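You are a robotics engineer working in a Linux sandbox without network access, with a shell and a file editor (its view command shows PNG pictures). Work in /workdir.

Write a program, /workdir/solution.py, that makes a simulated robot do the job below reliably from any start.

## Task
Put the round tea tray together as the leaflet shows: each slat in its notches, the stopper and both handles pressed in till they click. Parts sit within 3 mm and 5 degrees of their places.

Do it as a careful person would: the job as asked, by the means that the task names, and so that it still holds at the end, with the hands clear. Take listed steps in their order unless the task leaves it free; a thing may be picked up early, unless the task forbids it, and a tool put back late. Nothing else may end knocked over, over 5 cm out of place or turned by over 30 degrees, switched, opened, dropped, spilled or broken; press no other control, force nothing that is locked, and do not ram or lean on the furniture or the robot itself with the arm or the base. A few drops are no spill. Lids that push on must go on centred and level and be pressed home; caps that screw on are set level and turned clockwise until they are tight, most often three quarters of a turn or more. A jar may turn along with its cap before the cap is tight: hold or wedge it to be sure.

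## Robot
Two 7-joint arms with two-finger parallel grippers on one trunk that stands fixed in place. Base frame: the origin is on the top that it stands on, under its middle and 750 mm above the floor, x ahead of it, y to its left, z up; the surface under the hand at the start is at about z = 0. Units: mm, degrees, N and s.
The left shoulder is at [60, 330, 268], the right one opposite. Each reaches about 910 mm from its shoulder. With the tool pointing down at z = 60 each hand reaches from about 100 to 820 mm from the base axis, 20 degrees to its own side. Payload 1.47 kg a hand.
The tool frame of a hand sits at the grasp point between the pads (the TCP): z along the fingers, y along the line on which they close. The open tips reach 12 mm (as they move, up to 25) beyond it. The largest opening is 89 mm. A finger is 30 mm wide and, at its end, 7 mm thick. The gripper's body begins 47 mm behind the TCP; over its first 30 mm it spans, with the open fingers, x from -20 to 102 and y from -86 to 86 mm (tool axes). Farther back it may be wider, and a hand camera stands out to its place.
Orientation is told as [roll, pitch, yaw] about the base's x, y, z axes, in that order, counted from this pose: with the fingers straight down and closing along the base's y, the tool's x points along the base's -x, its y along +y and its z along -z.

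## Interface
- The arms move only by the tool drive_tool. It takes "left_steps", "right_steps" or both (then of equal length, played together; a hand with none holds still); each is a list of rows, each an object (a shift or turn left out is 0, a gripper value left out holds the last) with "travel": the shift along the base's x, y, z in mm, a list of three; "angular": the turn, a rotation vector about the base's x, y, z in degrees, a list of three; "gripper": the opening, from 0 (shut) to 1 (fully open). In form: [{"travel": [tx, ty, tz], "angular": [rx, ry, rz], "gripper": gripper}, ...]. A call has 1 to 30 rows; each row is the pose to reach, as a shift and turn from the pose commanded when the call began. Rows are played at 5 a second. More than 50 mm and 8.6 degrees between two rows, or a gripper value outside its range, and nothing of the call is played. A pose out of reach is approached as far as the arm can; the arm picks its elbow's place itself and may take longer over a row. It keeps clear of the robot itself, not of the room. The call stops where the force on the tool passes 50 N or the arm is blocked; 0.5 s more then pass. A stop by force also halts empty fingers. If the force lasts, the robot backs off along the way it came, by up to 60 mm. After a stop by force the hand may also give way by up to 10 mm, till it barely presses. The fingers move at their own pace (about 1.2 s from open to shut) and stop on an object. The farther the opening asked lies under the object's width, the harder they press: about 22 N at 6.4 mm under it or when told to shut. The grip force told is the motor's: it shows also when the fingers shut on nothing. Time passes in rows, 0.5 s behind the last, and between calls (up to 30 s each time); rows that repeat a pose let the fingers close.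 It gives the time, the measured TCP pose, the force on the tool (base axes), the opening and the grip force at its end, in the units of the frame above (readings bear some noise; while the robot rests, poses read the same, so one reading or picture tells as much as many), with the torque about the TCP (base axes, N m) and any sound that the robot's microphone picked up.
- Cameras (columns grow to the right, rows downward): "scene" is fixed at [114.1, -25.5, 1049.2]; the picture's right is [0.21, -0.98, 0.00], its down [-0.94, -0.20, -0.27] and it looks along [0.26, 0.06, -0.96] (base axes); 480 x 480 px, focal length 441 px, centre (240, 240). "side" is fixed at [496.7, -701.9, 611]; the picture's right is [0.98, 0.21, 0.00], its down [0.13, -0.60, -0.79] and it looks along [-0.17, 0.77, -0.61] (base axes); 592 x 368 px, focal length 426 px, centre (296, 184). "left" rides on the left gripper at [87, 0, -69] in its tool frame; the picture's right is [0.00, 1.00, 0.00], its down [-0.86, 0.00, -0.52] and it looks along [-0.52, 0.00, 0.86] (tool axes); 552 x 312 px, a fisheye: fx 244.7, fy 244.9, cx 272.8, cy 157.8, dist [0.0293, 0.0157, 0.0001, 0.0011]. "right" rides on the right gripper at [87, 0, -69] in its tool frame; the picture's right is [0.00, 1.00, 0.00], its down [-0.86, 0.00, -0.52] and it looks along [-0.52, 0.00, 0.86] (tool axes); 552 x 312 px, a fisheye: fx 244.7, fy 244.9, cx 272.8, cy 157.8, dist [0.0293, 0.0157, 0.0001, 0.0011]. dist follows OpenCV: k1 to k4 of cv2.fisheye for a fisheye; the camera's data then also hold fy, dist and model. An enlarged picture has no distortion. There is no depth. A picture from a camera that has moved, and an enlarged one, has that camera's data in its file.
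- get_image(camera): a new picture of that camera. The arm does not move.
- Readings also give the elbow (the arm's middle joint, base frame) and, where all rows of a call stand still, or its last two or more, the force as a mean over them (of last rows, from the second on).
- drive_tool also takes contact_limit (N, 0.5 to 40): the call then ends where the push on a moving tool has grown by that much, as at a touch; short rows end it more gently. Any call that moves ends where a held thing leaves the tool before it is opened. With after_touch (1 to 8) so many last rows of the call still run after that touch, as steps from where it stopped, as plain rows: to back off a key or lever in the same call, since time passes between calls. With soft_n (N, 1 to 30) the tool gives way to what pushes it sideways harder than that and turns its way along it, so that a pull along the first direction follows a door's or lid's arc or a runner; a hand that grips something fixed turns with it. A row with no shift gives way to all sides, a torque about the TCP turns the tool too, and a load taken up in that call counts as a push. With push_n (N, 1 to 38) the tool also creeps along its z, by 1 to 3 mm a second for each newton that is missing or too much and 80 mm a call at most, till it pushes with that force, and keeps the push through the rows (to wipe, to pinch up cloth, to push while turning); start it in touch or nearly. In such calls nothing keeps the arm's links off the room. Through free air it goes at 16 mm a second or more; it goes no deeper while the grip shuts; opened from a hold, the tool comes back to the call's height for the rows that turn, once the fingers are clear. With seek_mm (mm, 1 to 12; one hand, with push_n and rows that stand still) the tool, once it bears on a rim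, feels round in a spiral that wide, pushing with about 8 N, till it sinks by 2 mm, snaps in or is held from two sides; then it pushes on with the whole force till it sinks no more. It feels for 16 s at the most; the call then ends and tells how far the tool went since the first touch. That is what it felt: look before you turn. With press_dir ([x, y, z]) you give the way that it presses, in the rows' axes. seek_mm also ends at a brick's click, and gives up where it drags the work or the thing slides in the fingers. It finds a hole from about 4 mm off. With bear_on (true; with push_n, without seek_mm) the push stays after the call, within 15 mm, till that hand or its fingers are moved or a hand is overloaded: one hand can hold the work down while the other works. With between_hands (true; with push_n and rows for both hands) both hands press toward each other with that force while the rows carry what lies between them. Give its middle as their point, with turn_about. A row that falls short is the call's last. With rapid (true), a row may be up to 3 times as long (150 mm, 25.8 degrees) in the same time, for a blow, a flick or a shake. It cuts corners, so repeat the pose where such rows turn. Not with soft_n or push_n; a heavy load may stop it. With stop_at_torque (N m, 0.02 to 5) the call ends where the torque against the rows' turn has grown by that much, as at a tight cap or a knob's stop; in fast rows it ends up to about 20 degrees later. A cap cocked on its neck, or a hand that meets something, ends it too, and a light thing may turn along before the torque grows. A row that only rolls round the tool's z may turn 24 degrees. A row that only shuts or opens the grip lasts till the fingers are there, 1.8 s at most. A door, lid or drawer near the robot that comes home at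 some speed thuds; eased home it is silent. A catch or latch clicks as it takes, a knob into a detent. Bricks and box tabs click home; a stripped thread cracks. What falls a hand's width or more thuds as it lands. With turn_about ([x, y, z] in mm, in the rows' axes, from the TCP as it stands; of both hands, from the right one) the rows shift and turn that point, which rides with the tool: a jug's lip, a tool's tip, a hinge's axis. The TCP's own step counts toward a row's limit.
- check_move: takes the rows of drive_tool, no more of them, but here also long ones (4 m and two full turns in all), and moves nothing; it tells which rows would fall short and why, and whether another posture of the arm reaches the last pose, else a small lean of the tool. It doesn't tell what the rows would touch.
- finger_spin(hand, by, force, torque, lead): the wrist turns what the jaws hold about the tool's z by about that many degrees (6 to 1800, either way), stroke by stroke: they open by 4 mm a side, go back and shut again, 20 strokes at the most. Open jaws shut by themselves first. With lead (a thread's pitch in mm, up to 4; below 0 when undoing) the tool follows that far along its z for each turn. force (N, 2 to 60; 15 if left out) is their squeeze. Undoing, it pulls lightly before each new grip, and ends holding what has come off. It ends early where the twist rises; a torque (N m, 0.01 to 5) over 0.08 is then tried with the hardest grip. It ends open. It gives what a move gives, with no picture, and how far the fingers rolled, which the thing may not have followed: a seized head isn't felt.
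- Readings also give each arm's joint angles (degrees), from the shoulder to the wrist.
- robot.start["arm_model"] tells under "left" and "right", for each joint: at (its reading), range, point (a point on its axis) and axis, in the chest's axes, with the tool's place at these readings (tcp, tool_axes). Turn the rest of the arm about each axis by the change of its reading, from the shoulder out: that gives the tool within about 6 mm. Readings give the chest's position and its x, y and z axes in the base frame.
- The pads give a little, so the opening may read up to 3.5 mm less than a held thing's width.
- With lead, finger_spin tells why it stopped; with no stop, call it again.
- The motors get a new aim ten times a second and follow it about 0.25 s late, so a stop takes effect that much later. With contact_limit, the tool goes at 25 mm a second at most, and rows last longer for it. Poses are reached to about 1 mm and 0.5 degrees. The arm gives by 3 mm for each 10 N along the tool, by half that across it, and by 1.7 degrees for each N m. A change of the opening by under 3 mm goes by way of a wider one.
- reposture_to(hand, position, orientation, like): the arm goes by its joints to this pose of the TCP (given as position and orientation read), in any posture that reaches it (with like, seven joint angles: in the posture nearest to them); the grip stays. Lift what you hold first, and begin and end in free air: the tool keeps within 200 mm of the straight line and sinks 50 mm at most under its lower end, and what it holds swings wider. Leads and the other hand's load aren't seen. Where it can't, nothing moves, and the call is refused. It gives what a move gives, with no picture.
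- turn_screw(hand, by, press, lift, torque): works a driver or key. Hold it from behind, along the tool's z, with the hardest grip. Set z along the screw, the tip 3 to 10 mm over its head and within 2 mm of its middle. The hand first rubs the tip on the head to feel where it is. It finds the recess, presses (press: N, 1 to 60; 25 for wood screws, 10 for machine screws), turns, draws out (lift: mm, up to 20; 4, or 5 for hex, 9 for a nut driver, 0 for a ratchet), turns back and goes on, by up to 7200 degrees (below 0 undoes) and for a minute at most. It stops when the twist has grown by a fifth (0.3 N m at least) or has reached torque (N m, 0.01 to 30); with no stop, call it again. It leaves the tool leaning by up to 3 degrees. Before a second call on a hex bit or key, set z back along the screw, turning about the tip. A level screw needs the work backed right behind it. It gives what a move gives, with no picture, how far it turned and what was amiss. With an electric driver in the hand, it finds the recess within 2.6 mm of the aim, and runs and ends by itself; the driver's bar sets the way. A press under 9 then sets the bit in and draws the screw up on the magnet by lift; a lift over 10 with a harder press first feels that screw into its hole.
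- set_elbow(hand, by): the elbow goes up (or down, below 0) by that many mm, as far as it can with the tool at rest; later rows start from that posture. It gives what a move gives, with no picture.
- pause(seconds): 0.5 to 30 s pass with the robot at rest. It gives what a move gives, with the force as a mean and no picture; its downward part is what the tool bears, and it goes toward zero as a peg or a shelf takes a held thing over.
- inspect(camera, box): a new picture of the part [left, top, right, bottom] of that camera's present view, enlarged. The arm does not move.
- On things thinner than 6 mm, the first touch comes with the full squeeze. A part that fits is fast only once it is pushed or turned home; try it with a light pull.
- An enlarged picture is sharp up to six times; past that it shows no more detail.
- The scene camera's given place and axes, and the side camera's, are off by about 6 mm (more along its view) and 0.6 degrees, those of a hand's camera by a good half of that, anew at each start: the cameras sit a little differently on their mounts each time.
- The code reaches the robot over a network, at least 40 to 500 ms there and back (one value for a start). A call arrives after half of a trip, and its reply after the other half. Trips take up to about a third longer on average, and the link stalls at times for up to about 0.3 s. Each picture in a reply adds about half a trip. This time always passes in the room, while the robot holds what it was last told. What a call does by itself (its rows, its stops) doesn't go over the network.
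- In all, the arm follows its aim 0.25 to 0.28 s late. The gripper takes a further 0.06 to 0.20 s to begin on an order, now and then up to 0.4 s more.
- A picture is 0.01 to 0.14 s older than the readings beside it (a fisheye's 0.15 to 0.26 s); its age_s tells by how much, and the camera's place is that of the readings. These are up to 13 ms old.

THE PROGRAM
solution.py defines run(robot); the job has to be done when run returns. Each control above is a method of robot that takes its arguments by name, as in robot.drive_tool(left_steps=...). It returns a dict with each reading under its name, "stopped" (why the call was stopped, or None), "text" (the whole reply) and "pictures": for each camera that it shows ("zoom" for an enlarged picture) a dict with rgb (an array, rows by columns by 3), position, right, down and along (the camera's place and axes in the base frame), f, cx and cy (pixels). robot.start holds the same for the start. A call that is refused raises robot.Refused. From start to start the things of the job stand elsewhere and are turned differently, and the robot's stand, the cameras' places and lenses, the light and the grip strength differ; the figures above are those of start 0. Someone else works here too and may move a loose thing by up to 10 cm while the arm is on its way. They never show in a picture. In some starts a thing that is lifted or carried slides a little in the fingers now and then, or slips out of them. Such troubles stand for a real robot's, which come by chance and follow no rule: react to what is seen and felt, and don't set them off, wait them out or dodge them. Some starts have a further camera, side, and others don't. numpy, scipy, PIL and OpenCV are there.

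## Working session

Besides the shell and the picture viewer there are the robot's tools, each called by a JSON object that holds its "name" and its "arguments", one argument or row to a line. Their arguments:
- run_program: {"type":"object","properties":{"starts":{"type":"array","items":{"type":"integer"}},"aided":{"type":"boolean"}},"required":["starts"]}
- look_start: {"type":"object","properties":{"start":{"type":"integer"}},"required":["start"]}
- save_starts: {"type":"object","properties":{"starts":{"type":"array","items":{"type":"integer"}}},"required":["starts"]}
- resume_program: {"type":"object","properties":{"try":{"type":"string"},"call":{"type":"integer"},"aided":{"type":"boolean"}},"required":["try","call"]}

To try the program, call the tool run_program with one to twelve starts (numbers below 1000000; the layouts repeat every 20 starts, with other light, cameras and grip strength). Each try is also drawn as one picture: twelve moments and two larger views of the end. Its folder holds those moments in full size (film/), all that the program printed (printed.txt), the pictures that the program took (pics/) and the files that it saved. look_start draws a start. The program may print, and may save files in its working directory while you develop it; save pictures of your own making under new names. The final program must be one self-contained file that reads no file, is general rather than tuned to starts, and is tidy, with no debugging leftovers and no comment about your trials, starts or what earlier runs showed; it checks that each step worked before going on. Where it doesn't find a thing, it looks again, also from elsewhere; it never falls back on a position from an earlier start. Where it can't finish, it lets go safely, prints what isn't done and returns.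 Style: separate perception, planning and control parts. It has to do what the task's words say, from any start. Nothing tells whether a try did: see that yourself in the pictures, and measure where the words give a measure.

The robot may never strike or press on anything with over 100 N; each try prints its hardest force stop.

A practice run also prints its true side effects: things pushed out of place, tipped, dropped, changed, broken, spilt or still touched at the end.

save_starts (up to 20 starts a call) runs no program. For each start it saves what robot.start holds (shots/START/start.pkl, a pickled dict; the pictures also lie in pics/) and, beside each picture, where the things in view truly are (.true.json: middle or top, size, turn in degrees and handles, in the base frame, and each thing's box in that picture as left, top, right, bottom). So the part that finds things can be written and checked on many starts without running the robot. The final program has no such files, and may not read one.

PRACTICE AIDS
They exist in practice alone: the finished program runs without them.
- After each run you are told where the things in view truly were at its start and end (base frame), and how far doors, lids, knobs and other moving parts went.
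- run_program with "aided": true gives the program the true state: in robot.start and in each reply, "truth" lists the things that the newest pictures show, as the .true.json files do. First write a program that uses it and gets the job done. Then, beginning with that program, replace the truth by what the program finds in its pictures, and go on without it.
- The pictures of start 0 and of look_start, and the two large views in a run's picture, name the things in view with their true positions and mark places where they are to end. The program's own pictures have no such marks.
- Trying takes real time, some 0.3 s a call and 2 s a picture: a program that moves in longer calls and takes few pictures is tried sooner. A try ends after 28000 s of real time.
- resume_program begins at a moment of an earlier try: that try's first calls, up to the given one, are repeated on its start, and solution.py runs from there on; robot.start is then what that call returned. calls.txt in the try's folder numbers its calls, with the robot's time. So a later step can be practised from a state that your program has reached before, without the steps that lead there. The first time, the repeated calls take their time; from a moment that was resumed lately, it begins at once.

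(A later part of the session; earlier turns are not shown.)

{"name": "run_program", "arguments": {
  "starts": [820,822,824,826,828,830,834,838,821,829,827,832]
}}

```text
start 820: the program ran to its end; ended at 685 s after 433 calls; force stops 0; side effects: none; picture: runs/039_start820/film.png
truly, at the start (base frame, mm): longest dark slat middle [288.0, 245.0, 20.0], turned 0.0 degrees; long pale slat middle [251.0, 392.0, 17.0], turned 133.0 degrees; long pale slat middle [288.0, 303.0, 20.0], turned 0.0 degrees; short dark slat middle [289.0, 216.0, 20.0], turned 0.0 degrees; short dark slat middle [288.0, 274.0, 20.0], turned 0.0 degrees; short pale slat middle [454.0, 243.0, 15.0], turned -15.0 degrees; short pale slat middle [560.0, 239.0, 7.0], turned -78.0 degrees; notched bearer middle [287.0, -140.0, 12.0], turned -179.0 degrees; notched bearer middle [302.0, -206.0, 20.0], turned 0.0 degrees; brass handle middle [487.0, -295.0, 22.0], turned -26.0 degrees; brass handle middle [198.0, -299.0, 22.0], turned -156.0 degrees; red drain stopper middle [338.0, -294.0, 19.0], turned -90.0 degrees; kettle lid middle [506.0, -172.0, 207.0], turned to 80.0 degrees (shut 0.0, open 80.0); kettle lid button middle [502.0, -195.0, 148.0], slid to -0.0 (shut 0.0, open 3.0); electric kettle middle [511.0, -140.0, 74.0], turned -99.0 degrees; slat board middle [333.0, 245.0, 7.0], turned -90.0 degrees
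truly, at the end (base frame, mm): longest dark slat middle [302.0, 0.0, 35.0], turned -89.0 degrees; long pale slat middle [279.0, 0.0, 35.0], turned 91.0 degrees; long pale slat middle [324.0, 0.0, 35.0], turned -89.0 degrees; short dark slat middle [256.0, 0.0, 35.0], turned -89.0 degrees; short dark slat middle [348.0, -1.0, 35.0], turned -89.0 degrees; short pale slat middle [371.0, 0.0, 35.0], turned -90.0 degrees; short pale slat middle [233.0, 0.0, 35.0], turned -89.0 degrees; notched bearer middle [302.0, -26.0, 22.0], turned -180.0 degrees; notched bearer middle [301.0, 26.0, 22.0], turned 0.0 degrees; brass handle middle [301.0, 106.0, 55.0], turned 91.0 degrees; brass handle middle [302.0, -106.0, 55.0], turned 90.0 degrees; red drain stopper middle [302.0, 0.0, 15.0], turned -31.0 degrees; kettle lid middle [506.0, -172.0, 207.0], turned to 80.0 degrees (shut 0.0, open 80.0); kettle lid button middle [502.0, -195.0, 148.0], slid to -0.0 (shut 0.0, open 3.0); mobile phone middle [283.0, 394.0, 5.0], turned -84.0 degrees; slat board middle [333.0, 245.0, 7.0], turned -90.0 degrees
truly, parts that move: kettle lid turns from 0 (shut) to 80 (open) degrees: 80 at the start, 80 to 80 on the way, 80 at the end; kettle lid button slides from 0 (shut) to 3 (open) mm: -0 at the start, -0 to -0 on the way, -0 at the end; earbud case lid turns from 0 (shut) to 100 (open) degrees: -0 at the start, -0 to -0 on the way, -0 at the end; kettle switch turns from 0 (shut) to 14 (open) degrees: 0 at the start, 0 to 0 on the way, 0 at the end
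The tray is put together.
leant: 0 calls 433 real 1092 cpu 45

start 822: the program ran to its end; ended at 786 s after 484 calls; force stops 0; side effects: none; picture: runs/039_start822/film.png
truly, at the start (base frame, mm): longest dark slat middle [317.0, 230.0, 20.0], turned 0.0 degrees; long pale slat middle [403.0, 174.0, 18.0], turned -172.0 degrees; long pale slat middle [317.0, 288.0, 20.0], turned 0.0 degrees; short dark slat middle [315.0, 396.0, 17.0], turned 146.0 degrees; short dark slat middle [317.0, 259.0, 20.0], turned 0.0 degrees; short pale slat middle [513.0, 323.0, 7.0], turned -4.0 degrees; short pale slat middle [561.0, 205.0, 7.0], turned 116.0 degrees; notched bearer middle [312.0, -163.0, 20.0], turned -6.0 degrees; notched bearer middle [309.0, -199.0, 20.0], turned -6.0 degrees; brass handle middle [209.0, -243.0, 11.0], turned -167.0 degrees; brass handle middle [343.0, -294.0, 14.0], turned -33.0 degrees; red drain stopper middle [257.0, -298.0, 19.0], turned -82.0 degrees; kettle lid middle [506.0, -172.0, 207.0], turned to 80.0 degrees (shut 0.0, open 80.0); bottle cap middle [700.0, 473.0, 174.0], turned -52.0 degrees; kettle lid button middle [502.0, -195.0, 148.0], slid to -0.0 (shut 0.0, open 3.0); earbud case lid middle [432.0, 446.0, 20.0], turned to -0.0 degrees (shut 0.0, open 100.0)
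truly, at the end (base frame, mm): longest dark slat middle [302.0, 0.0, 35.0], turned -89.0 degrees; long pale slat middle [279.0, -1.0, 35.0], turned 91.0 degrees; long pale slat middle [325.0, -1.0, 35.0], turned -89.0 degrees; short dark slat middle [256.0, 0.0, 35.0], turned 91.0 degrees; short dark slat middle [348.0, -1.0, 35.0], turned -89.0 degrees; short pale slat middle [233.0, -1.0, 35.0], turned -89.0 degrees; short pale slat middle [371.0, -2.0, 35.0], turned 91.0 degrees; notched bearer middle [302.0, -27.0, 22.0], turned 0.0 degrees; notched bearer middle [302.0, 26.0, 22.0], turned 0.0 degrees; brass handle middle [301.0, -106.0, 55.0], turned -91.0 degrees; brass handle middle [302.0, 106.0, 55.0], turned -90.0 degrees; red drain stopper middle [302.0, 0.0, 15.0], turned 99.0 degrees; kettle lid middle [506.0, -172.0, 207.0], turned to 80.0 degrees (shut 0.0, open 80.0); kettle lid button middle [502.0, -195.0, 148.0], slid to -0.0 (shut 0.0, open 3.0); mobile phone middle [285.0, 400.0, 5.0], turned -102.0 degrees; bearer board middle [306.0, -225.0, 9.0], turned -96.0 degrees
truly, parts that move: kettle lid turns from 0 (shut) to 80 (open) degrees: 80 at the start, 80 to 80 on the way, 80 at the end; kettle lid button slides from 0 (shut) to 3 (open) mm: -0 at the start, -0 to -0 on the way, -0 at the end; earbud case lid turns from 0 (shut) to 100 (open) degrees: -0 at the start, -0 to -0 on the way, -0 at the end; kettle switch turns from 0 (shut) to 14 (open) degrees: 0 at the start, 0 to 0 on the way, 0 at the end
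handle: the fingers met something on the way down
handle: it cannot be fitted from this grip
The tray is put together.
leant: 0 calls 484 real 1307 cpu 67

start 824: the program ran to its end; ended at 781 s after 430 calls; force stops 0; side effects: none; picture: runs/039_start824/film.png
truly, at the start (base frame, mm): longest dark slat middle [269.0, 240.0, 20.0], turned -1.0 degrees; long pale slat middle [253.0, 136.0, 7.0], turned -178.0 degrees; long pale slat middle [375.0, 282.0, 19.0], turned 3.0 degrees; short dark slat middle [317.0, 201.0, 20.0], turned 0.0 degrees; short dark slat middle [256.0, 378.0, 17.0], turned 29.0 degrees; short pale slat middle [558.0, 206.0, 7.0], turned -50.0 degrees; short pale slat middle [459.0, 227.0, 15.0], turned -176.0 degrees; notched bearer middle [281.0, -163.0, 20.0], turned 3.0 degrees; notched bearer middle [283.0, -199.0, 20.0], turned 3.0 degrees; brass handle middle [517.0, -307.0, 22.0], turned 130.0 degrees; brass handle middle [205.0, -362.0, 22.0], turned 37.0 degrees; red drain stopper middle [280.0, -304.0, 19.0], turned -80.0 degrees; kettle lid middle [506.0, -172.0, 207.0], turned to 80.0 degrees (shut 0.0, open 80.0); kettle lid button middle [502.0, -195.0, 148.0], slid to -0.0 (shut 0.0, open 3.0); slat board middle [362.0, 230.0, 7.0], turned -90.0 degrees; electric kettle middle [511.0, -140.0, 74.0], turned -99.0 degrees
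truly, at the end (base frame, mm): longest dark slat middle [301.0, -1.0, 35.0], turned -89.0 degrees; long pale slat middle [278.0, -1.0, 35.0], turned 91.0 degrees; long pale slat middle [324.0, -1.0, 35.0], turned -90.0 degrees; short dark slat middle [348.0, -1.0, 35.0], turned -90.0 degrees; short dark slat middle [255.0, 1.0, 35.0], turned -90.0 degrees; short pale slat middle [232.0, 0.0, 35.0], turned 91.0 degrees; short pale slat middle [371.0, 0.0, 35.0], turned 90.0 degrees; notched bearer middle [301.0, -26.0, 22.0], turned 0.0 degrees; notched bearer middle [301.0, 26.0, 22.0], turned 0.0 degrees; brass handle middle [302.0, -106.0, 55.0], turned 91.0 degrees; brass handle middle [302.0, 106.0, 55.0], turned 90.0 degrees; red drain stopper middle [302.0, 0.0, 15.0], turned -19.0 degrees; kettle lid middle [506.0, -172.0, 207.0], turned to 80.0 degrees (shut 0.0, open 80.0); kettle lid button middle [502.0, -195.0, 148.0], slid to -0.0 (shut 0.0, open 3.0); mobile phone middle [291.0, 402.0, 5.0], turned -84.0 degrees; bearer board middle [285.0, -225.0, 9.0], turned -87.0 degrees
truly, parts that move: kettle lid turns from 0 (shut) to 80 (open) degrees: 80 at the start, 80 to 80 on the way, 80 at the end; kettle lid button slides from 0 (shut) to 3 (open) mm: -0 at the start, -0 to -0 on the way, -0 at the end; earbud case lid turns from 0 (shut) to 100 (open) degrees: -0 at the start, -0 to -0 on the way, -0 at the end; kettle switch turns from 0 (shut) to 14 (open) degrees: 0 at the start, 0 to 0 on the way, 0 at the end
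The tray is put together.
leant: 0 calls 430 real 1176 cpu 46

start 826: the program ran to its end; ended at 832 s after 514 calls; force stops 0; side effects: none; picture: runs/039_start826/film.png
truly, at the start (base frame, mm): longest dark slat middle [338.0, 333.0, 20.0], turned 0.0 degrees; long pale slat middle [288.0, 490.0, 17.0], turned -164.0 degrees; long pale slat middle [338.0, 391.0, 20.0], turned 0.0 degrees; short dark slat middle [248.0, 288.0, 17.0], turned -9.0 degrees; short dark slat middle [338.0, 362.0, 20.0], turned 0.0 degrees; short pale slat middle [457.0, 357.0, 20.0], turned 75.0 degrees; short pale slat middle [561.0, 323.0, 12.0], turned 180.0 degrees; notched bearer middle [300.0, -40.0, 4.0], turned 0.0 degrees; notched bearer middle [207.0, -239.0, 12.0], turned 178.0 degrees; brass handle middle [407.0, -73.0, 22.0], turned 4.0 degrees; brass handle middle [455.0, -187.0, 22.0], turned 48.0 degrees; red drain stopper middle [222.0, -161.0, 19.0], turned -135.0 degrees; kettle lid middle [506.0, -72.0, 207.0], turned to 80.0 degrees (shut 0.0, open 80.0); kettle lid button middle [502.0, -95.0, 148.0], slid to -0.0 (shut 0.0, open 3.0); stoneware cup middle [469.0, 87.0, 35.0], turned 111.0 degrees; electric kettle middle [511.0, -40.0, 74.0], turned -99.0 degrees
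truly, at the end (base frame, mm): longest dark slat middle [302.0, 100.0, 35.0], turned -90.0 degrees; long pale slat middle [325.0, 100.0, 35.0], turned 90.0 degrees; long pale slat middle [279.0, 100.0, 35.0], turned -90.0 degrees; short dark slat middle [348.0, 100.0, 35.0], turned -90.0 degrees; short dark slat middle [256.0, 100.0, 35.0], turned -90.0 degrees; short pale slat middle [371.0, 99.0, 35.0], turned -89.0 degrees; short pale slat middle [233.0, 100.0, 35.0], turned -90.0 degrees; notched bearer middle [302.0, 126.0, 22.0], turned 180.0 degrees; notched bearer middle [302.0, 74.0, 22.0], turned 180.0 degrees; brass handle middle [302.0, -6.0, 55.0], turned -89.0 degrees; brass handle middle [302.0, 206.0, 55.0], turned 90.0 degrees; red drain stopper middle [302.0, 100.0, 15.0], turned -108.0 degrees; slat board middle [383.0, 333.0, 7.0], turned -90.0 degrees; cleaning cloth middle [395.0, -361.0, 5.0]; kettle lid middle [506.0, -72.0, 207.0], turned to 80.0 degrees (shut 0.0, open 80.0); kettle lid button middle [502.0, -95.0, 148.0], slid to -0.0 (shut 0.0, open 3.0)
truly, parts that move: kettle lid turns from 0 (shut) to 80 (open) degrees: 80 at the start, 80 to 80 on the way, 80 at the end; kettle lid button slides from 0 (shut) to 3 (open) mm: -0 at the start, -0 to -0 on the way, -0 at the end; earbud case lid turns from 0 (shut) to 100 (open) degrees: -0 at the start, -0 to -0 on the way, -0 at the end; kettle switch turns from 0 (shut) to 14 (open) degrees: 0 at the start, 0 to 0 on the way, 0 at the end
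bearer: the fingers met something on the way down
bearer: the fingers met something on the way down
bearer: it lay too close to something to be gripped
short pale slat: it slipped out of the fingers
The tray is put together.
leant: 0 calls 514 real 1356 cpu 66

start 828: the program ran to its end; ended at 807 s after 488 calls; force stops 0; side effects: none; picture: runs/039_start828/film.png
truly, at the start (base frame, mm): longest dark slat middle [317.0, 230.0, 20.0], turned 0.0 degrees; long pale slat middle [317.0, 172.0, 20.0], turned 0.0 degrees; long pale slat middle [317.0, 288.0, 20.0], turned 0.0 degrees; short dark slat middle [317.0, 201.0, 20.0], turned 0.0 degrees; short dark slat middle [317.0, 259.0, 20.0], turned 0.0 degrees; short pale slat middle [466.0, 326.0, 7.0], turned 176.0 degrees; short pale slat middle [290.0, 412.0, 17.0], turned 83.0 degrees; notched bearer middle [311.0, -165.0, 20.0], turned 0.0 degrees; notched bearer middle [312.0, -201.0, 20.0], turned 0.0 degrees; brass handle middle [223.0, -242.0, 11.0], turned 36.0 degrees; brass handle middle [501.0, -306.0, 22.0], turned -98.0 degrees; red drain stopper middle [389.0, -341.0, 11.0], turned 6.0 degrees; kettle lid middle [506.0, -172.0, 207.0], turned to 80.0 degrees (shut 0.0, open 80.0); kettle lid button middle [502.0, -195.0, 148.0], slid to -0.0 (shut 0.0, open 3.0); stoneware cup middle [468.0, -13.0, 35.0], turned 111.0 degrees; electric kettle middle [511.0, -140.0, 74.0], turned -99.0 degrees
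truly, at the end (base frame, mm): longest dark slat middle [303.0, 0.0, 35.0], turned -89.0 degrees; long pale slat middle [280.0, 0.0, 35.0], turned -89.0 degrees; long pale slat middle [325.0, 0.0, 35.0], turned -89.0 degrees; short dark slat middle [257.0, 0.0, 35.0], turned -90.0 degrees; short dark slat middle [348.0, 1.0, 35.0], turned -90.0 degrees; short pale slat middle [233.0, 1.0, 35.0], turned 90.0 degrees; short pale slat middle [371.0, 0.0, 35.0], turned -90.0 degrees; notched bearer middle [303.0, -26.0, 22.0], turned 0.0 degrees; notched bearer middle [302.0, 26.0, 22.0], turned 0.0 degrees; brass handle middle [302.0, -106.0, 55.0], turned 89.0 degrees; brass handle middle [302.0, 106.0, 55.0], turned -90.0 degrees; red drain stopper middle [302.0, 0.0, 15.0], turned 114.0 degrees; kettle lid middle [506.0, -172.0, 207.0], turned to 80.0 degrees (shut 0.0, open 80.0); kettle lid button middle [502.0, -195.0, 148.0], slid to -0.0 (shut 0.0, open 3.0); mobile phone middle [295.0, 417.0, 5.0], turned -108.0 degrees; bearer board middle [312.0, -227.0, 9.0], turned -90.0 degrees
truly, parts that move: kettle lid turns from 0 (shut) to 80 (open) degrees: 80 at the start, 80 to 80 on the way, 80 at the end; kettle lid button slides from 0 (shut) to 3 (open) mm: -0 at the start, -0 to -0 on the way, -0 at the end; earbud case lid turns from 0 (shut) to 100 (open) degrees: -0 at the start, -0 to -0 on the way, -0 at the end; kettle switch turns from 0 (shut) to 14 (open) degrees: 0 at the start, 0 to 0 on the way, 0 at the end
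short pale slat: the fingers did not close on it as they should
handle: it cannot be fitted from this grip
The tray is put together.
leant: 0 calls 488 real 1266 cpu 59

start 830: the program ran to its end; ended at 671 s after 454 calls; force stops 0; side effects: none; picture: runs/039_start830/film.png
truly, at the start (base frame, mm): longest dark slat middle [296.0, 226.0, 20.0], turned 0.0 degrees; long pale slat middle [296.0, 168.0, 20.0], turned 0.0 degrees; long pale slat middle [296.0, 284.0, 20.0], turned 0.0 degrees; short dark slat middle [296.0, 197.0, 20.0], turned 0.0 degrees; short dark slat middle [327.0, 380.0, 17.0], turned 0.0 degrees; short pale slat middle [469.0, 317.0, 13.0], turned -143.0 degrees; short pale slat middle [546.0, 228.0, 7.0], turned 73.0 degrees; notched bearer middle [304.0, -165.0, 20.0], turned 4.0 degrees; notched bearer middle [306.0, -201.0, 20.0], turned 4.0 degrees; brass handle middle [320.0, -258.0, 30.0], turned 79.0 degrees; brass handle middle [518.0, -293.0, 22.0], turned 113.0 degrees; red drain stopper middle [197.0, -306.0, 11.0], turned -95.0 degrees; kettle lid middle [506.0, -172.0, 207.0], turned to 80.0 degrees (shut 0.0, open 80.0); kettle lid button middle [502.0, -195.0, 148.0], slid to -0.0 (shut 0.0, open 3.0); electric kettle middle [511.0, -140.0, 74.0], turned -99.0 degrees; stoneware cup middle [468.0, -13.0, 35.0], turned 111.0 degrees
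truly, at the end (base frame, mm): longest dark slat middle [301.0, -1.0, 35.0], turned -90.0 degrees; long pale slat middle [278.0, -1.0, 35.0], turned -90.0 degrees; long pale slat middle [324.0, 0.0, 35.0], turned -90.0 degrees; short dark slat middle [347.0, 0.0, 35.0], turned -90.0 degrees; short dark slat middle [255.0, -1.0, 35.0], turned -90.0 degrees; short pale slat middle [371.0, -1.0, 35.0], turned 90.0 degrees; short pale slat middle [233.0, 0.0, 35.0], turned -90.0 degrees; notched bearer middle [301.0, -26.0, 22.0], turned 0.0 degrees; notched bearer middle [301.0, 26.0, 22.0], turned 0.0 degrees; brass handle middle [301.0, -106.0, 55.0], turned 89.0 degrees; brass handle middle [302.0, 106.0, 55.0], turned 91.0 degrees; red drain stopper middle [302.0, 0.0, 15.0], turned 115.0 degrees; kettle lid middle [506.0, -172.0, 207.0], turned to 80.0 degrees (shut 0.0, open 80.0); kettle lid button middle [502.0, -195.0, 148.0], slid to -0.0 (shut 0.0, open 3.0); mobile phone middle [305.0, 399.0, 5.0], turned -106.0 degrees; bearer board middle [308.0, -227.0, 9.0], turned -86.0 degrees
truly, parts that move: kettle lid turns from 0 (shut) to 80 (open) degrees: 80 at the start, 80 to 80 on the way, 80 at the end; kettle lid button slides from 0 (shut) to 3 (open) mm: -0 at the start, -0 to -0 on the way, -0 at the end; earbud case lid turns from 0 (shut) to 100 (open) degrees: -0 at the start, -0 to -0 on the way, -0 at the end; kettle switch turns from 0 (shut) to 14 (open) degrees: 0 at the start, 0 to 0 on the way, 0 at the end
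handle: it slipped out of the fingers
The tray is put together.
leant: 0 calls 454 real 1078 cpu 52

start 834: the program ran to its end; ended at 879 s after 554 calls; force stops 0; side effects: none; picture: runs/039_start834/film.png
truly, at the start (base frame, mm): longest dark slat middle [477.0, 283.0, 7.0], turned -91.0 degrees; long pale slat middle [267.0, 222.0, 20.0], turned 0.0 degrees; long pale slat middle [267.0, 338.0, 20.0], turned 0.0 degrees; short dark slat middle [267.0, 251.0, 20.0], turned 0.0 degrees; short dark slat middle [255.0, 398.0, 16.0], turned -29.0 degrees; short pale slat middle [397.0, 280.0, 20.0], turned -90.0 degrees; short pale slat middle [437.0, 280.0, 20.0], turned -90.0 degrees; notched bearer middle [267.0, -111.0, 21.0], turned 8.0 degrees; notched bearer middle [252.0, -156.0, 20.0], turned 0.0 degrees; brass handle middle [272.0, -271.0, 22.0], turned 97.0 degrees; brass handle middle [195.0, -254.0, 13.0], turned 110.0 degrees; red drain stopper middle [354.0, -244.0, 11.0], turned 71.0 degrees; kettle lid middle [456.0, -122.0, 207.0], turned to 80.0 degrees (shut 0.0, open 80.0); kettle lid button middle [452.0, -145.0, 148.0], slid to -0.0 (shut 0.0, open 3.0); stoneware cup middle [518.0, 37.0, 35.0], turned -23.0 degrees; electric kettle middle [461.0, -90.0, 74.0], turned -99.0 degrees
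truly, at the end (base frame, mm): longest dark slat middle [252.0, 50.0, 35.0], turned -89.0 degrees; long pale slat middle [274.0, 50.0, 35.0], turned -89.0 degrees; long pale slat middle [229.0, 50.0, 35.0], turned -89.0 degrees; short dark slat middle [297.0, 50.0, 35.0], turned -89.0 degrees; short dark slat middle [206.0, 51.0, 35.0], turned -89.0 degrees; short pale slat middle [321.0, 50.0, 35.0], turned -89.0 degrees; short pale slat middle [183.0, 50.0, 35.0], turned -89.0 degrees; notched bearer middle [251.0, 76.0, 22.0], turned 0.0 degrees; notched bearer middle [252.0, 24.0, 22.0], turned 0.0 degrees; brass handle middle [252.0, 156.0, 55.0], turned -90.0 degrees; brass handle middle [252.0, -56.0, 55.0], turned -90.0 degrees; red drain stopper middle [252.0, 50.0, 15.0], turned 12.0 degrees; kettle lid middle [456.0, -122.0, 207.0], turned to 80.0 degrees (shut 0.0, open 80.0); kettle lid button middle [452.0, -145.0, 148.0], slid to -0.0 (shut 0.0, open 3.0); slat board middle [312.0, 280.0, 7.0], turned -90.0 degrees; cleaning cloth middle [345.0, -411.0, 5.0]
truly, parts that move: kettle lid turns from 0 (shut) to 80 (open) degrees: 80 at the start, 80 to 80 on the way, 80 at the end; kettle lid button slides from 0 (shut) to 3 (open) mm: -0 at the start, -0 to -0 on the way, -0 at the end; earbud case lid turns from 0 (shut) to 100 (open) degrees: -0 at the start, -0 to -0 on the way, -0 at the end; kettle switch turns from 0 (shut) to 14 (open) degrees: 0 at the start, 0 to 0 on the way, 0 at the end
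long pale slat: it slipped out of the fingers
handle: the fingers met something on the way down
The tray is put together.
leant: 0 calls 554 real 1423 cpu 65

start 838: the program ran to its end; ended at 619 s after 411 calls; force stops 0; side effects: none; picture: runs/039_start838/film.png
truly, at the start (base frame, mm): longest dark slat middle [267.0, 180.0, 20.0], turned 0.0 degrees; long pale slat middle [267.0, 122.0, 20.0], turned 0.0 degrees; long pale slat middle [370.0, 286.0, 13.0], turned 80.0 degrees; short dark slat middle [267.0, 151.0, 20.0], turned 0.0 degrees; short dark slat middle [216.0, 307.0, 17.0], turned 145.0 degrees; short pale slat middle [478.0, 253.0, 13.0], turned 157.0 degrees; short pale slat middle [536.0, 170.0, 7.0], turned 105.0 degrees; notched bearer middle [243.0, -208.0, 20.0], turned 1.0 degrees; notched bearer middle [243.0, -244.0, 20.0], turned 1.0 degrees; brass handle middle [363.0, -211.0, 22.0], turned 7.0 degrees; brass handle middle [254.0, -328.0, 30.0], turned 106.0 degrees; red drain stopper middle [406.0, -330.0, 11.0], turned -19.0 degrees; kettle lid middle [456.0, -222.0, 207.0], turned to 80.0 degrees (shut 0.0, open 80.0); kettle lid button middle [452.0, -245.0, 148.0], slid to -0.0 (shut 0.0, open 3.0); slat board middle [312.0, 180.0, 7.0], turned -90.0 degrees; earbud case lid middle [382.0, 396.0, 20.0], turned to -0.0 degrees (shut 0.0, open 100.0)
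truly, at the end (base frame, mm): longest dark slat middle [251.0, -52.0, 35.0], turned -90.0 degrees; long pale slat middle [229.0, -51.0, 35.0], turned -90.0 degrees; long pale slat middle [274.0, -50.0, 35.0], turned -90.0 degrees; short dark slat middle [297.0, -51.0, 35.0], turned -90.0 degrees; short dark slat middle [206.0, -50.0, 35.0], turned 90.0 degrees; short pale slat middle [183.0, -50.0, 35.0], turned -90.0 degrees; short pale slat middle [320.0, -50.0, 35.0], turned 90.0 degrees; notched bearer middle [252.0, -77.0, 22.0], turned 0.0 degrees; notched bearer middle [252.0, -25.0, 22.0], turned 0.0 degrees; brass handle middle [252.0, -156.0, 55.0], turned -90.0 degrees; brass handle middle [251.0, 56.0, 55.0], turned 90.0 degrees; red drain stopper middle [252.0, -50.0, 15.0], turned 49.0 degrees; kettle lid middle [456.0, -222.0, 207.0], turned to 80.0 degrees (shut 0.0, open 80.0); kettle lid button middle [452.0, -245.0, 148.0], slid to -0.0 (shut 0.0, open 3.0); earbud case lid middle [382.0, 396.0, 20.0], turned to -0.0 degrees (shut 0.0, open 100.0); mobile phone middle [263.0, 329.0, 5.0], turned -84.0 degrees
truly, parts that move: kettle lid turns from 0 (shut) to 80 (open) degrees: 80 at the start, 80 to 80 on the way, 80 at the end; kettle lid button slides from 0 (shut) to 3 (open) mm: -0 at the start, -0 to -0 on the way, -0 at the end; earbud case lid turns from 0 (shut) to 100 (open) degrees: -0 at the start, -0 to -0 on the way, -0 at the end; kettle switch turns from 0 (shut) to 14 (open) degrees: 0 at the start, 0 to 0 on the way, 0 at the end
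The tray is put together.
leant: 0 calls 411 real 1079 cpu 46

start 821: the program ran to its end; ended at 715 s after 440 calls; force stops 0; side effects: none; picture: runs/039_start821/film.png
truly, at the start (base frame, mm): longest dark slat middle [317.0, 230.0, 20.0], turned 0.0 degrees; long pale slat middle [439.0, 324.0, 7.0], turned 1.0 degrees; long pale slat middle [317.0, 288.0, 20.0], turned 0.0 degrees; short dark slat middle [317.0, 201.0, 20.0], turned 0.0 degrees; short dark slat middle [319.0, 164.0, 20.0], turned 7.0 degrees; short pale slat middle [276.0, 383.0, 17.0], turned -15.0 degrees; short pale slat middle [553.0, 203.0, 7.0], turned 70.0 degrees; notched bearer middle [416.0, -227.0, 12.0], turned 90.0 degrees; notched bearer middle [302.0, -206.0, 20.0], turned 0.0 degrees; brass handle middle [342.0, -248.0, 31.0], turned -90.0 degrees; brass handle middle [196.0, -355.0, 22.0], turned -132.0 degrees; red drain stopper middle [167.0, -209.0, 9.0], turned 61.0 degrees; kettle lid middle [506.0, -172.0, 207.0], turned to 80.0 degrees (shut 0.0, open 80.0); kettle lid button middle [502.0, -195.0, 148.0], slid to -0.0 (shut 0.0, open 3.0); electric kettle middle [511.0, -140.0, 74.0], turned -99.0 degrees; stoneware cup middle [469.0, -13.0, 35.0], turned 111.0 degrees
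truly, at the end (base frame, mm): longest dark slat middle [303.0, -1.0, 35.0], turned -91.0 degrees; long pale slat middle [280.0, 0.0, 35.0], turned -91.0 degrees; long pale slat middle [326.0, -1.0, 35.0], turned -91.0 degrees; short dark slat middle [349.0, -1.0, 35.0], turned -91.0 degrees; short dark slat middle [258.0, 0.0, 35.0], turned -91.0 degrees; short pale slat middle [234.0, 0.0, 35.0], turned -91.0 degrees; short pale slat middle [372.0, 0.0, 35.0], turned -91.0 degrees; notched bearer middle [303.0, 26.0, 22.0], turned 0.0 degrees; notched bearer middle [303.0, -26.0, 22.0], turned 0.0 degrees; brass handle middle [301.0, -106.0, 55.0], turned -90.0 degrees; brass handle middle [302.0, 106.0, 55.0], turned -90.0 degrees; red drain stopper middle [302.0, 0.0, 15.0], turned 44.0 degrees; kettle lid middle [506.0, -172.0, 207.0], turned to 80.0 degrees (shut 0.0, open 80.0); kettle lid button middle [502.0, -195.0, 148.0], slid to -0.0 (shut 0.0, open 3.0); mobile phone middle [293.0, 407.0, 5.0], turned -77.0 degrees; bearer board middle [302.0, -232.0, 9.0], turned -90.0 degrees
truly, parts that move: kettle lid turns from 0 (shut) to 80 (open) degrees: 80 at the start, 80 to 80 on the way, 80 at the end; kettle lid button slides from 0 (shut) to 3 (open) mm: -0 at the start, -0 to -0 on the way, -0 at the end; earbud case lid turns from 0 (shut) to 100 (open) degrees: -0 at the start, -0 to -0 on the way, -0 at the end; kettle switch turns from 0 (shut) to 14 (open) degrees: 0 at the start, 0 to 0 on the way, 0 at the end
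The tray is put together.
leant: 0 calls 440 real 1106 cpu 46

start 829: the program ran to its end; ended at 648 s after 437 calls; force stops 0; side effects: none; picture: runs/039_start829/film.png
truly, at the start (base frame, mm): longest dark slat middle [316.0, 185.0, 20.0], turned -1.0 degrees; long pale slat middle [315.0, 127.0, 20.0], turned -1.0 degrees; long pale slat middle [229.0, 290.0, 19.0], turned 141.0 degrees; short dark slat middle [316.0, 156.0, 20.0], turned -1.0 degrees; short dark slat middle [316.0, 214.0, 20.0], turned -1.0 degrees; short pale slat middle [343.0, 373.0, 13.0], turned 11.0 degrees; short pale slat middle [566.0, 171.0, 7.0], turned 123.0 degrees; notched bearer middle [287.0, -301.0, 20.0], turned 94.0 degrees; notched bearer middle [201.0, -345.0, 12.0], turned -77.0 degrees; brass handle middle [389.0, -327.0, 30.0], turned -170.0 degrees; brass handle middle [512.0, -332.0, 22.0], turned 5.0 degrees; red drain stopper middle [385.0, -256.0, 19.0], turned 6.0 degrees; kettle lid middle [506.0, -222.0, 207.0], turned to 80.0 degrees (shut 0.0, open 80.0); kettle lid button middle [502.0, -245.0, 148.0], slid to -0.0 (shut 0.0, open 3.0); electric kettle middle [511.0, -190.0, 74.0], turned -99.0 degrees; stoneware cup middle [468.0, -63.0, 35.0], turned 111.0 degrees
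truly, at the end (base frame, mm): longest dark slat middle [302.0, -50.0, 35.0], turned -90.0 degrees; long pale slat middle [279.0, -50.0, 35.0], turned -90.0 degrees; long pale slat middle [324.0, -50.0, 35.0], turned 90.0 degrees; short dark slat middle [256.0, -50.0, 35.0], turned -90.0 degrees; short dark slat middle [348.0, -50.0, 35.0], turned -90.0 degrees; short pale slat middle [232.0, -50.0, 35.0], turned -90.0 degrees; short pale slat middle [370.0, -50.0, 35.0], turned 90.0 degrees; notched bearer middle [301.0, -24.0, 22.0], turned 0.0 degrees; notched bearer middle [302.0, -77.0, 22.0], turned 0.0 degrees; brass handle middle [302.0, 56.0, 55.0], turned -90.0 degrees; brass handle middle [302.0, -156.0, 55.0], turned 90.0 degrees; red drain stopper middle [302.0, -50.0, 15.0], turned -119.0 degrees; kettle lid middle [506.0, -222.0, 207.0], turned to 80.0 degrees (shut 0.0, open 80.0); kettle lid button middle [502.0, -245.0, 148.0], slid to -0.0 (shut 0.0, open 3.0); bearer board middle [299.0, -281.0, 9.0], turned -84.0 degrees; mobile phone middle [229.0, 364.0, 5.0], turned -71.0 degrees
truly, parts that move: kettle lid turns from 0 (shut) to 80 (open) degrees: 80 at the start, 80 to 80 on the way, 80 at the end; kettle lid button slides from 0 (shut) to 3 (open) mm: -0 at the start, -0 to -0 on the way, -0 at the end; kettle switch turns from 0 (shut) to 14 (open) degrees: 0 at the start, 0 to 0 on the way, 0 at the end; earbud case lid turns from 0 (shut) to 100 (open) degrees: -0 at the start, -0 to -0 on the way, -0 at the end
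The tray is put together.
leant: 0 calls 437 real 1105 cpu 51

start 827: the program ran to its end; ended at 877 s after 505 calls; force stops 0; side effects: none; picture: runs/039_start827/film.png
truly, at the start (base frame, mm): longest dark slat middle [317.0, 330.0, 20.0], turned 0.0 degrees; long pale slat middle [183.0, 312.0, 7.0], turned -97.0 degrees; long pale slat middle [317.0, 388.0, 20.0], turned 0.0 degrees; short dark slat middle [210.0, 448.0, 7.0], turned -2.0 degrees; short dark slat middle [317.0, 359.0, 20.0], turned 0.0 degrees; short pale slat middle [494.0, 362.0, 19.0], turned -157.0 degrees; short pale slat middle [519.0, 300.0, 15.0], turned -172.0 degrees; notched bearer middle [250.0, -41.0, 12.0], turned -1.0 degrees; notched bearer middle [317.0, -118.0, 20.0], turned 4.0 degrees; brass handle middle [222.0, -205.0, 9.0], turned -148.0 degrees; brass handle middle [391.0, -194.0, 30.0], turned 97.0 degrees; red drain stopper middle [305.0, -194.0, 19.0], turned -53.0 degrees; kettle lid middle [506.0, -72.0, 207.0], turned to 80.0 degrees (shut 0.0, open 80.0); kettle lid button middle [502.0, -95.0, 148.0], slid to -0.0 (shut 0.0, open 3.0); earbud case lid middle [432.0, 546.0, 20.0], turned to -0.0 degrees (shut 0.0, open 100.0); earbud case middle [432.0, 546.0, 7.0], turned -66.0 degrees
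truly, at the end (base frame, mm): longest dark slat middle [302.0, 99.0, 35.0], turned -89.0 degrees; long pale slat middle [279.0, 99.0, 35.0], turned 91.0 degrees; long pale slat middle [324.0, 100.0, 35.0], turned -89.0 degrees; short dark slat middle [347.0, 99.0, 35.0], turned 91.0 degrees; short dark slat middle [256.0, 99.0, 35.0], turned -89.0 degrees; short pale slat middle [232.0, 100.0, 35.0], turned 91.0 degrees; short pale slat middle [370.0, 101.0, 35.0], turned 91.0 degrees; notched bearer middle [302.0, 73.0, 22.0], turned 0.0 degrees; notched bearer middle [301.0, 126.0, 22.0], turned 0.0 degrees; brass handle middle [302.0, -7.0, 55.0], turned -90.0 degrees; brass handle middle [301.0, 205.0, 55.0], turned 91.0 degrees; red drain stopper middle [302.0, 99.0, 15.0], turned -24.0 degrees; slat board middle [362.0, 330.0, 7.0], turned -90.0 degrees; cleaning cloth middle [395.0, -361.0, 5.0]; kettle lid middle [506.0, -72.0, 207.0], turned to 80.0 degrees (shut 0.0, open 80.0); kettle lid button middle [502.0, -95.0, 148.0], slid to -0.0 (shut 0.0, open 3.0)
truly, parts that move: kettle lid turns from 0 (shut) to 80 (open) degrees: 80 at the start, 80 to 80 on the way, 80 at the end; kettle lid button slides from 0 (shut) to 3 (open) mm: -0 at the start, -0 to -0 on the way, -0 at the end; earbud case lid turns from 0 (shut) to 100 (open) degrees: -0 at the start, -0 to -0 on the way, -0 at the end; kettle switch turns from 0 (shut) to 14 (open) degrees: 0 at the start, 0 to 0 on the way, 0 at the end
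handle: it slipped out of the fingers
The tray is put together.
leant: 0 calls 505 real 1385 cpu 73

start 832: the program ran to its end; ended at 996 s after 601 calls; force stops 0; side effects: none; picture: runs/039_start832/film.png
truly, at the start (base frame, mm): longest dark slat middle [267.0, 280.0, 20.0], turned 0.0 degrees; long pale slat middle [266.0, 214.0, 20.0], turned 167.0 degrees; long pale slat middle [267.0, 338.0, 20.0], turned 0.0 degrees; short dark slat middle [321.0, 399.0, 17.0], turned -148.0 degrees; short dark slat middle [267.0, 309.0, 20.0], turned 0.0 degrees; short pale slat middle [510.0, 231.0, 7.0], turned 164.0 degrees; short pale slat middle [444.0, 372.0, 7.0], turned 178.0 degrees; notched bearer middle [247.0, -109.0, 20.0], turned 1.0 degrees; notched bearer middle [210.0, -175.0, 18.0], turned 0.0 degrees; brass handle middle [352.0, -198.0, 10.0], turned 10.0 degrees; brass handle middle [154.0, -309.0, 22.0], turned 47.0 degrees; red drain stopper middle [157.0, -239.0, 19.0], turned 8.0 degrees; kettle lid button middle [452.0, -145.0, 148.0], slid to -0.0 (shut 0.0, open 3.0); kettle lid middle [456.0, -122.0, 207.0], turned to 80.0 degrees (shut 0.0, open 80.0); leather tray middle [584.0, -511.0, 11.0], turned -89.0 degrees; kettle switch middle [451.0, -151.0, 16.0], turned to 0.0 degrees (shut 0.0, open 14.0)
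truly, at the end (base frame, mm): longest dark slat middle [250.0, 49.0, 35.0], turned -90.0 degrees; long pale slat middle [273.0, 49.0, 35.0], turned 90.0 degrees; long pale slat middle [228.0, 50.0, 35.0], turned -90.0 degrees; short dark slat middle [205.0, 49.0, 35.0], turned 90.0 degrees; short dark slat middle [296.0, 50.0, 35.0], turned -90.0 degrees; short pale slat middle [319.0, 50.0, 35.0], turned -90.0 degrees; short pale slat middle [181.0, 49.0, 35.0], turned 90.0 degrees; notched bearer middle [250.0, 76.0, 22.0], turned 0.0 degrees; notched bearer middle [250.0, 23.0, 22.0], turned 180.0 degrees; brass handle middle [252.0, 156.0, 55.0], turned -90.0 degrees; brass handle middle [252.0, -56.0, 55.0], turned 89.0 degrees; red drain stopper middle [252.0, 50.0, 15.0], turned 63.0 degrees; kettle lid middle [456.0, -122.0, 207.0], turned to 80.0 degrees (shut 0.0, open 80.0); kettle lid button middle [452.0, -145.0, 148.0], slid to -0.0 (shut 0.0, open 3.0); slat board middle [312.0, 280.0, 7.0], turned -90.0 degrees; cleaning cloth middle [345.0, -411.0, 5.0]
truly, parts that move: kettle lid button slides from 0 (shut) to 3 (open) mm: -0 at the start, -0 to -0 on the way, -0 at the end; kettle lid turns from 0 (shut) to 80 (open) degrees: 80 at the start, 80 to 80 on the way, 80 at the end; kettle switch turns from 0 (shut) to 14 (open) degrees: 0 at the start, 0 to 0 on the way, 0 at the end; earbud case lid turns from 0 (shut) to 100 (open) degrees: -0 at the start, -0 to -0 on the way, -0 at the end
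handle: it lay too close to something to be gripped
handle: it cannot be fitted from this grip
The tray is put together.
leant: 0 calls 599 real 1552 cpu 78
```

```bash
cd /workdir; diff -rq src src_039; for r in runs/039_*; do echo ${r#runs/} snaps $(grep -a -c "'heard': '[^']*snap" $r/log.txt) pops $(grep -a -c "'heard': '[^']*pop" $r/log.txt) thud $(grep -a -c "'heard': '[^']*thud" $r/log.txt) refused $(grep -a -c REFUSED $r/log.txt); done; tail -n +2 /tmp/mc.txt | awk '{print $3,$1}' | sort | uniq -c; grep -E "DEAD|Error|Trace" /tmp/mc.txt | head -50
```

```text
039_start820 snaps 3 pops 0 thud 0 refused 0
039_start821 snaps 3 pops 0 thud 0 refused 0
039_start822 snaps 3 pops 0 thud 0 refused 0
039_start824 snaps 3 pops 0 thud 0 refused 0
039_start826 snaps 3 pops 0 thud 0 refused 0
039_start827 snaps 3 pops 0 thud 0 refused 0
039_start828 snaps 3 pops 0 thud 0 refused 0
039_start829 snaps 3 pops 0 thud 0 refused 0
039_start830 snaps 3 pops 0 thud 0 refused 0
039_start832 snaps 3 pops 0 thud 0 refused 2
039_start834 snaps 3 pops 0 thud 0 refused 0
039_start838 snaps 3 pops 0 thud 0 refused 0
      1  arm,reach=Pl.picking(A,fit,place)
      1  ~~~~~~~~~~^^^^^^^^^^^^^
      2 bearer pick
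      1 enough ValueError:
      3 handle pick
      9 line File
      1 recent Traceback
      6 stopper pick
Traceback (most recent call last):
ValueError: not enough values to unpack (expected 2, got 0)
```

```bash
cd /workdir; tail -25 /tmp/mc.txt; grep -n "def goal" -A32 src/45_bench*; cat dev/mc.py
```

```text
[0, 1, 2, 3, 4, 5, 6, 7, 8, 9, 10, 11, 12, 13, 14, 15, 16, 17, 18, 19]
pick 3 handle 95 [ 452. -277.] [ 200. -277.] -11 0.5s
pick 6 stopper 180 [ 355. -218.] [  53. -318.] 164 1.1s
pick 15 bearer 90 [ 245. -393.] [ -57. -343.] -4 1.3s
pick 15 handle 95 [ 487. -329.] [ 185. -279.] 6 0.4s
pick 15 stopper 40 [ 337. -368.] [  35. -318.] -169 0.1s
pick 4 stopper 100 [ 309. -315.] [   8. -315.] -17 0.8s
pick 3 stopper 180 [ 420. -323.] [ 168. -323.] 94 2.6s
pick 18 stopper 40 [ 207. -391.] [ -45. -341.] 21 0.1s
pick 12 handle 0 [ 480. -276.] [ 228. -326.] 64 0.1s
pick 19 stopper 40 [ 487. -273.] [ 185. -273.] 129 0.1s
pick 4 bearer 90 [ 513. -258.] [ 211. -258.] 172 0.3s
Traceback (most recent call last):
  File "/workdir/dev/mc.py", line 21, in <module>
    arm,reach=Pl.picking(A,fit,place)
              ~~~~~~~~~~^^^^^^^^^^^^^
  File "45_bench", line 325, in picking
  File "45_bench", line 290, in pickings
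  File "45_bench", line 318, in direct
  File "45_bench", line 228, in <lambda>
  File "45_bench", line 239, in fitting
  File "45_bench", line 234, in aims
  File "45_bench", line 233, in <genexpr>
  File "45_bench", line 141, in goal
ValueError: not enough values to unpack (expected 2, got 0)
133:    def goal(self, place):
134-        """The pose for a part. The bearers have play along their slots, and the slats follow their notches."""
135-        if place.shape.kind != "slat":
136-            return self.tub @ place.T
137-        sides = np.array([BEARER_Y, -BEARER_Y])
138-        slats = [T[0, 3] - other.T[0, 3] + (sides - T[1, 3]) * T[0, 0] / T[1, 0]
139-                 for other, T in self.fitted.items() if other.shape.kind == "slat"]
140-        bearers = [T[0, 3] for other, T in self.fitted.items() if other.shape is BEARER]
141-        left, right = np.mean(slats, 0) if slats else bearers
142-        skew = np.clip(np.degrees((right - left) / (2 * BEARER_Y)), -3, 3)
143-        return self.tub @ shifted(place.T, (left + right) / 2 * X) @ spin(skew * Z)
144-
145-    def stray_slat(self):
146-        """The fitted slat that lies farthest from its place, and the way there. Sideways they all move as one."""
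147-        ways = {place: (place.T - T)[:3, 3] for place, T in self.fitted.items() if place.shape.kind == "slat"}
148-        place = max(ways, key=lambda place: abs(ways[place][1]))
149-        sideways = np.median([way[0] for way in ways.values()])
150-        return Fit(self.tub @ self.fitted[place], place.shape), self.tub[:3, :3] @ (sideways, ways[place][1], 0)
151-
152-    def rank(self, fit):
153-        """Lower for the loose part that is better taken first; one that lies on the tray must go first."""
154-        failures = sum(np.linalg.norm(T[:2, 3] - fit.T[:2, 3]) < 25 for T in self.mishaps)
155-        return 0.3 * (failures // 3) - fit.support - 10 * self.on_tray(fit.T[:3, 3])
156-
157-    def hemmed_in(self, fit):
158-        """Whether the fingers have come down more than once on something beside a part."""
159-        return sum(fit.box().distance(bump).min() < 25 for bump in self.bumps) > 1
160-
161-    def doubt_obstacles(self, fit):
162-        """Forgets the low things that were thought to lie beside a part, and the grips that have failed."""
163-        self.greys = self.greys[fit.box().distance(self.greys) > 40]
164-        self.bumps, self.misses, self.mishaps = [], [], []
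165-
from rv import *
import glob,time
from scipy.spatial import Delaunay
def states(run): return sorted(int(re.search(r'state_(\d+)',f)[1]) for f in glob.glob(f'/workdir/runs/{run}/state_*'))
runs={}
for f in sorted(glob.glob('/workdir/runs/03[4578]_*')): runs[int(f.split('start')[1])%20]=f.split('/')[-1]
print(sorted(runs),flush=True)
B={k:full_state(r,states(r)[0]) for k,r in runs.items()}
pts={0:[],1:[]}
for b,arms in B.values():
    for f in b.loose: pts[f.shape.kind=='slat'].append(f.T[:2,3]-b.tub[:2,3])
pts={k:np.array(v) for k,v in pts.items()}
rng=np.random.default_rng(1); t0=time.time(); out=[]
while time.time()-t0<1300:
    k=rng.choice(list(B)); b,arms=B[k]; place=b.places[rng.choice([0,0,1,1,3,5,8,10,10,10])]; sh=place.shape
    P=pts[sh.kind=='slat']; p=P[rng.integers(len(P))]+b.tub[:2,3]+rng.normal(0,25,2)
    roll={'slat':[0,90],'bearer':[0,90,180],'handle':[0,95,95,180],'stopper':[0,180,100,40]}[sh.kind]
    r=rng.choice(roll); T=pose((*p,0),rot(rng.uniform(0,360)*Z)@rot(r*X)); T=shifted(T,-apply(T,sh.skin)[:,2].min()*Z); fit=Fit(T,sh,0.8)
    if p[0]<140 or b.terrain(berth=6).clearance(fit.cloud*(1,1,0)+Z).min()<0 or b.base_distance(p)<92: continue
    b.loose.append(fit); Pl=Planner(b,fit); A=sorted(arms,key=lambda a:np.linalg.norm(a.shoulder-T[:3,3])); t=time.time()
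    arm,reach=Pl.picking(A,fit,place)
    res='pick' if reach else 'nudge' if any(any(Pl.touches(a,fit,w,bh)) for w,bh in Pl.nudges(fit) for a in A) else 'DEAD'
    b.loose.remove(fit); out.append((k,sh.kind,r,T,res))
    print(res,k,sh.kind,r,p.round(),(p-b.tub[:2,3]).round(),round(heading(T[:,0])),'%.1fs'%(time.time()-t),flush=True)
    pickle.dump(out,open('/tmp/mc.pkl','wb'))
```

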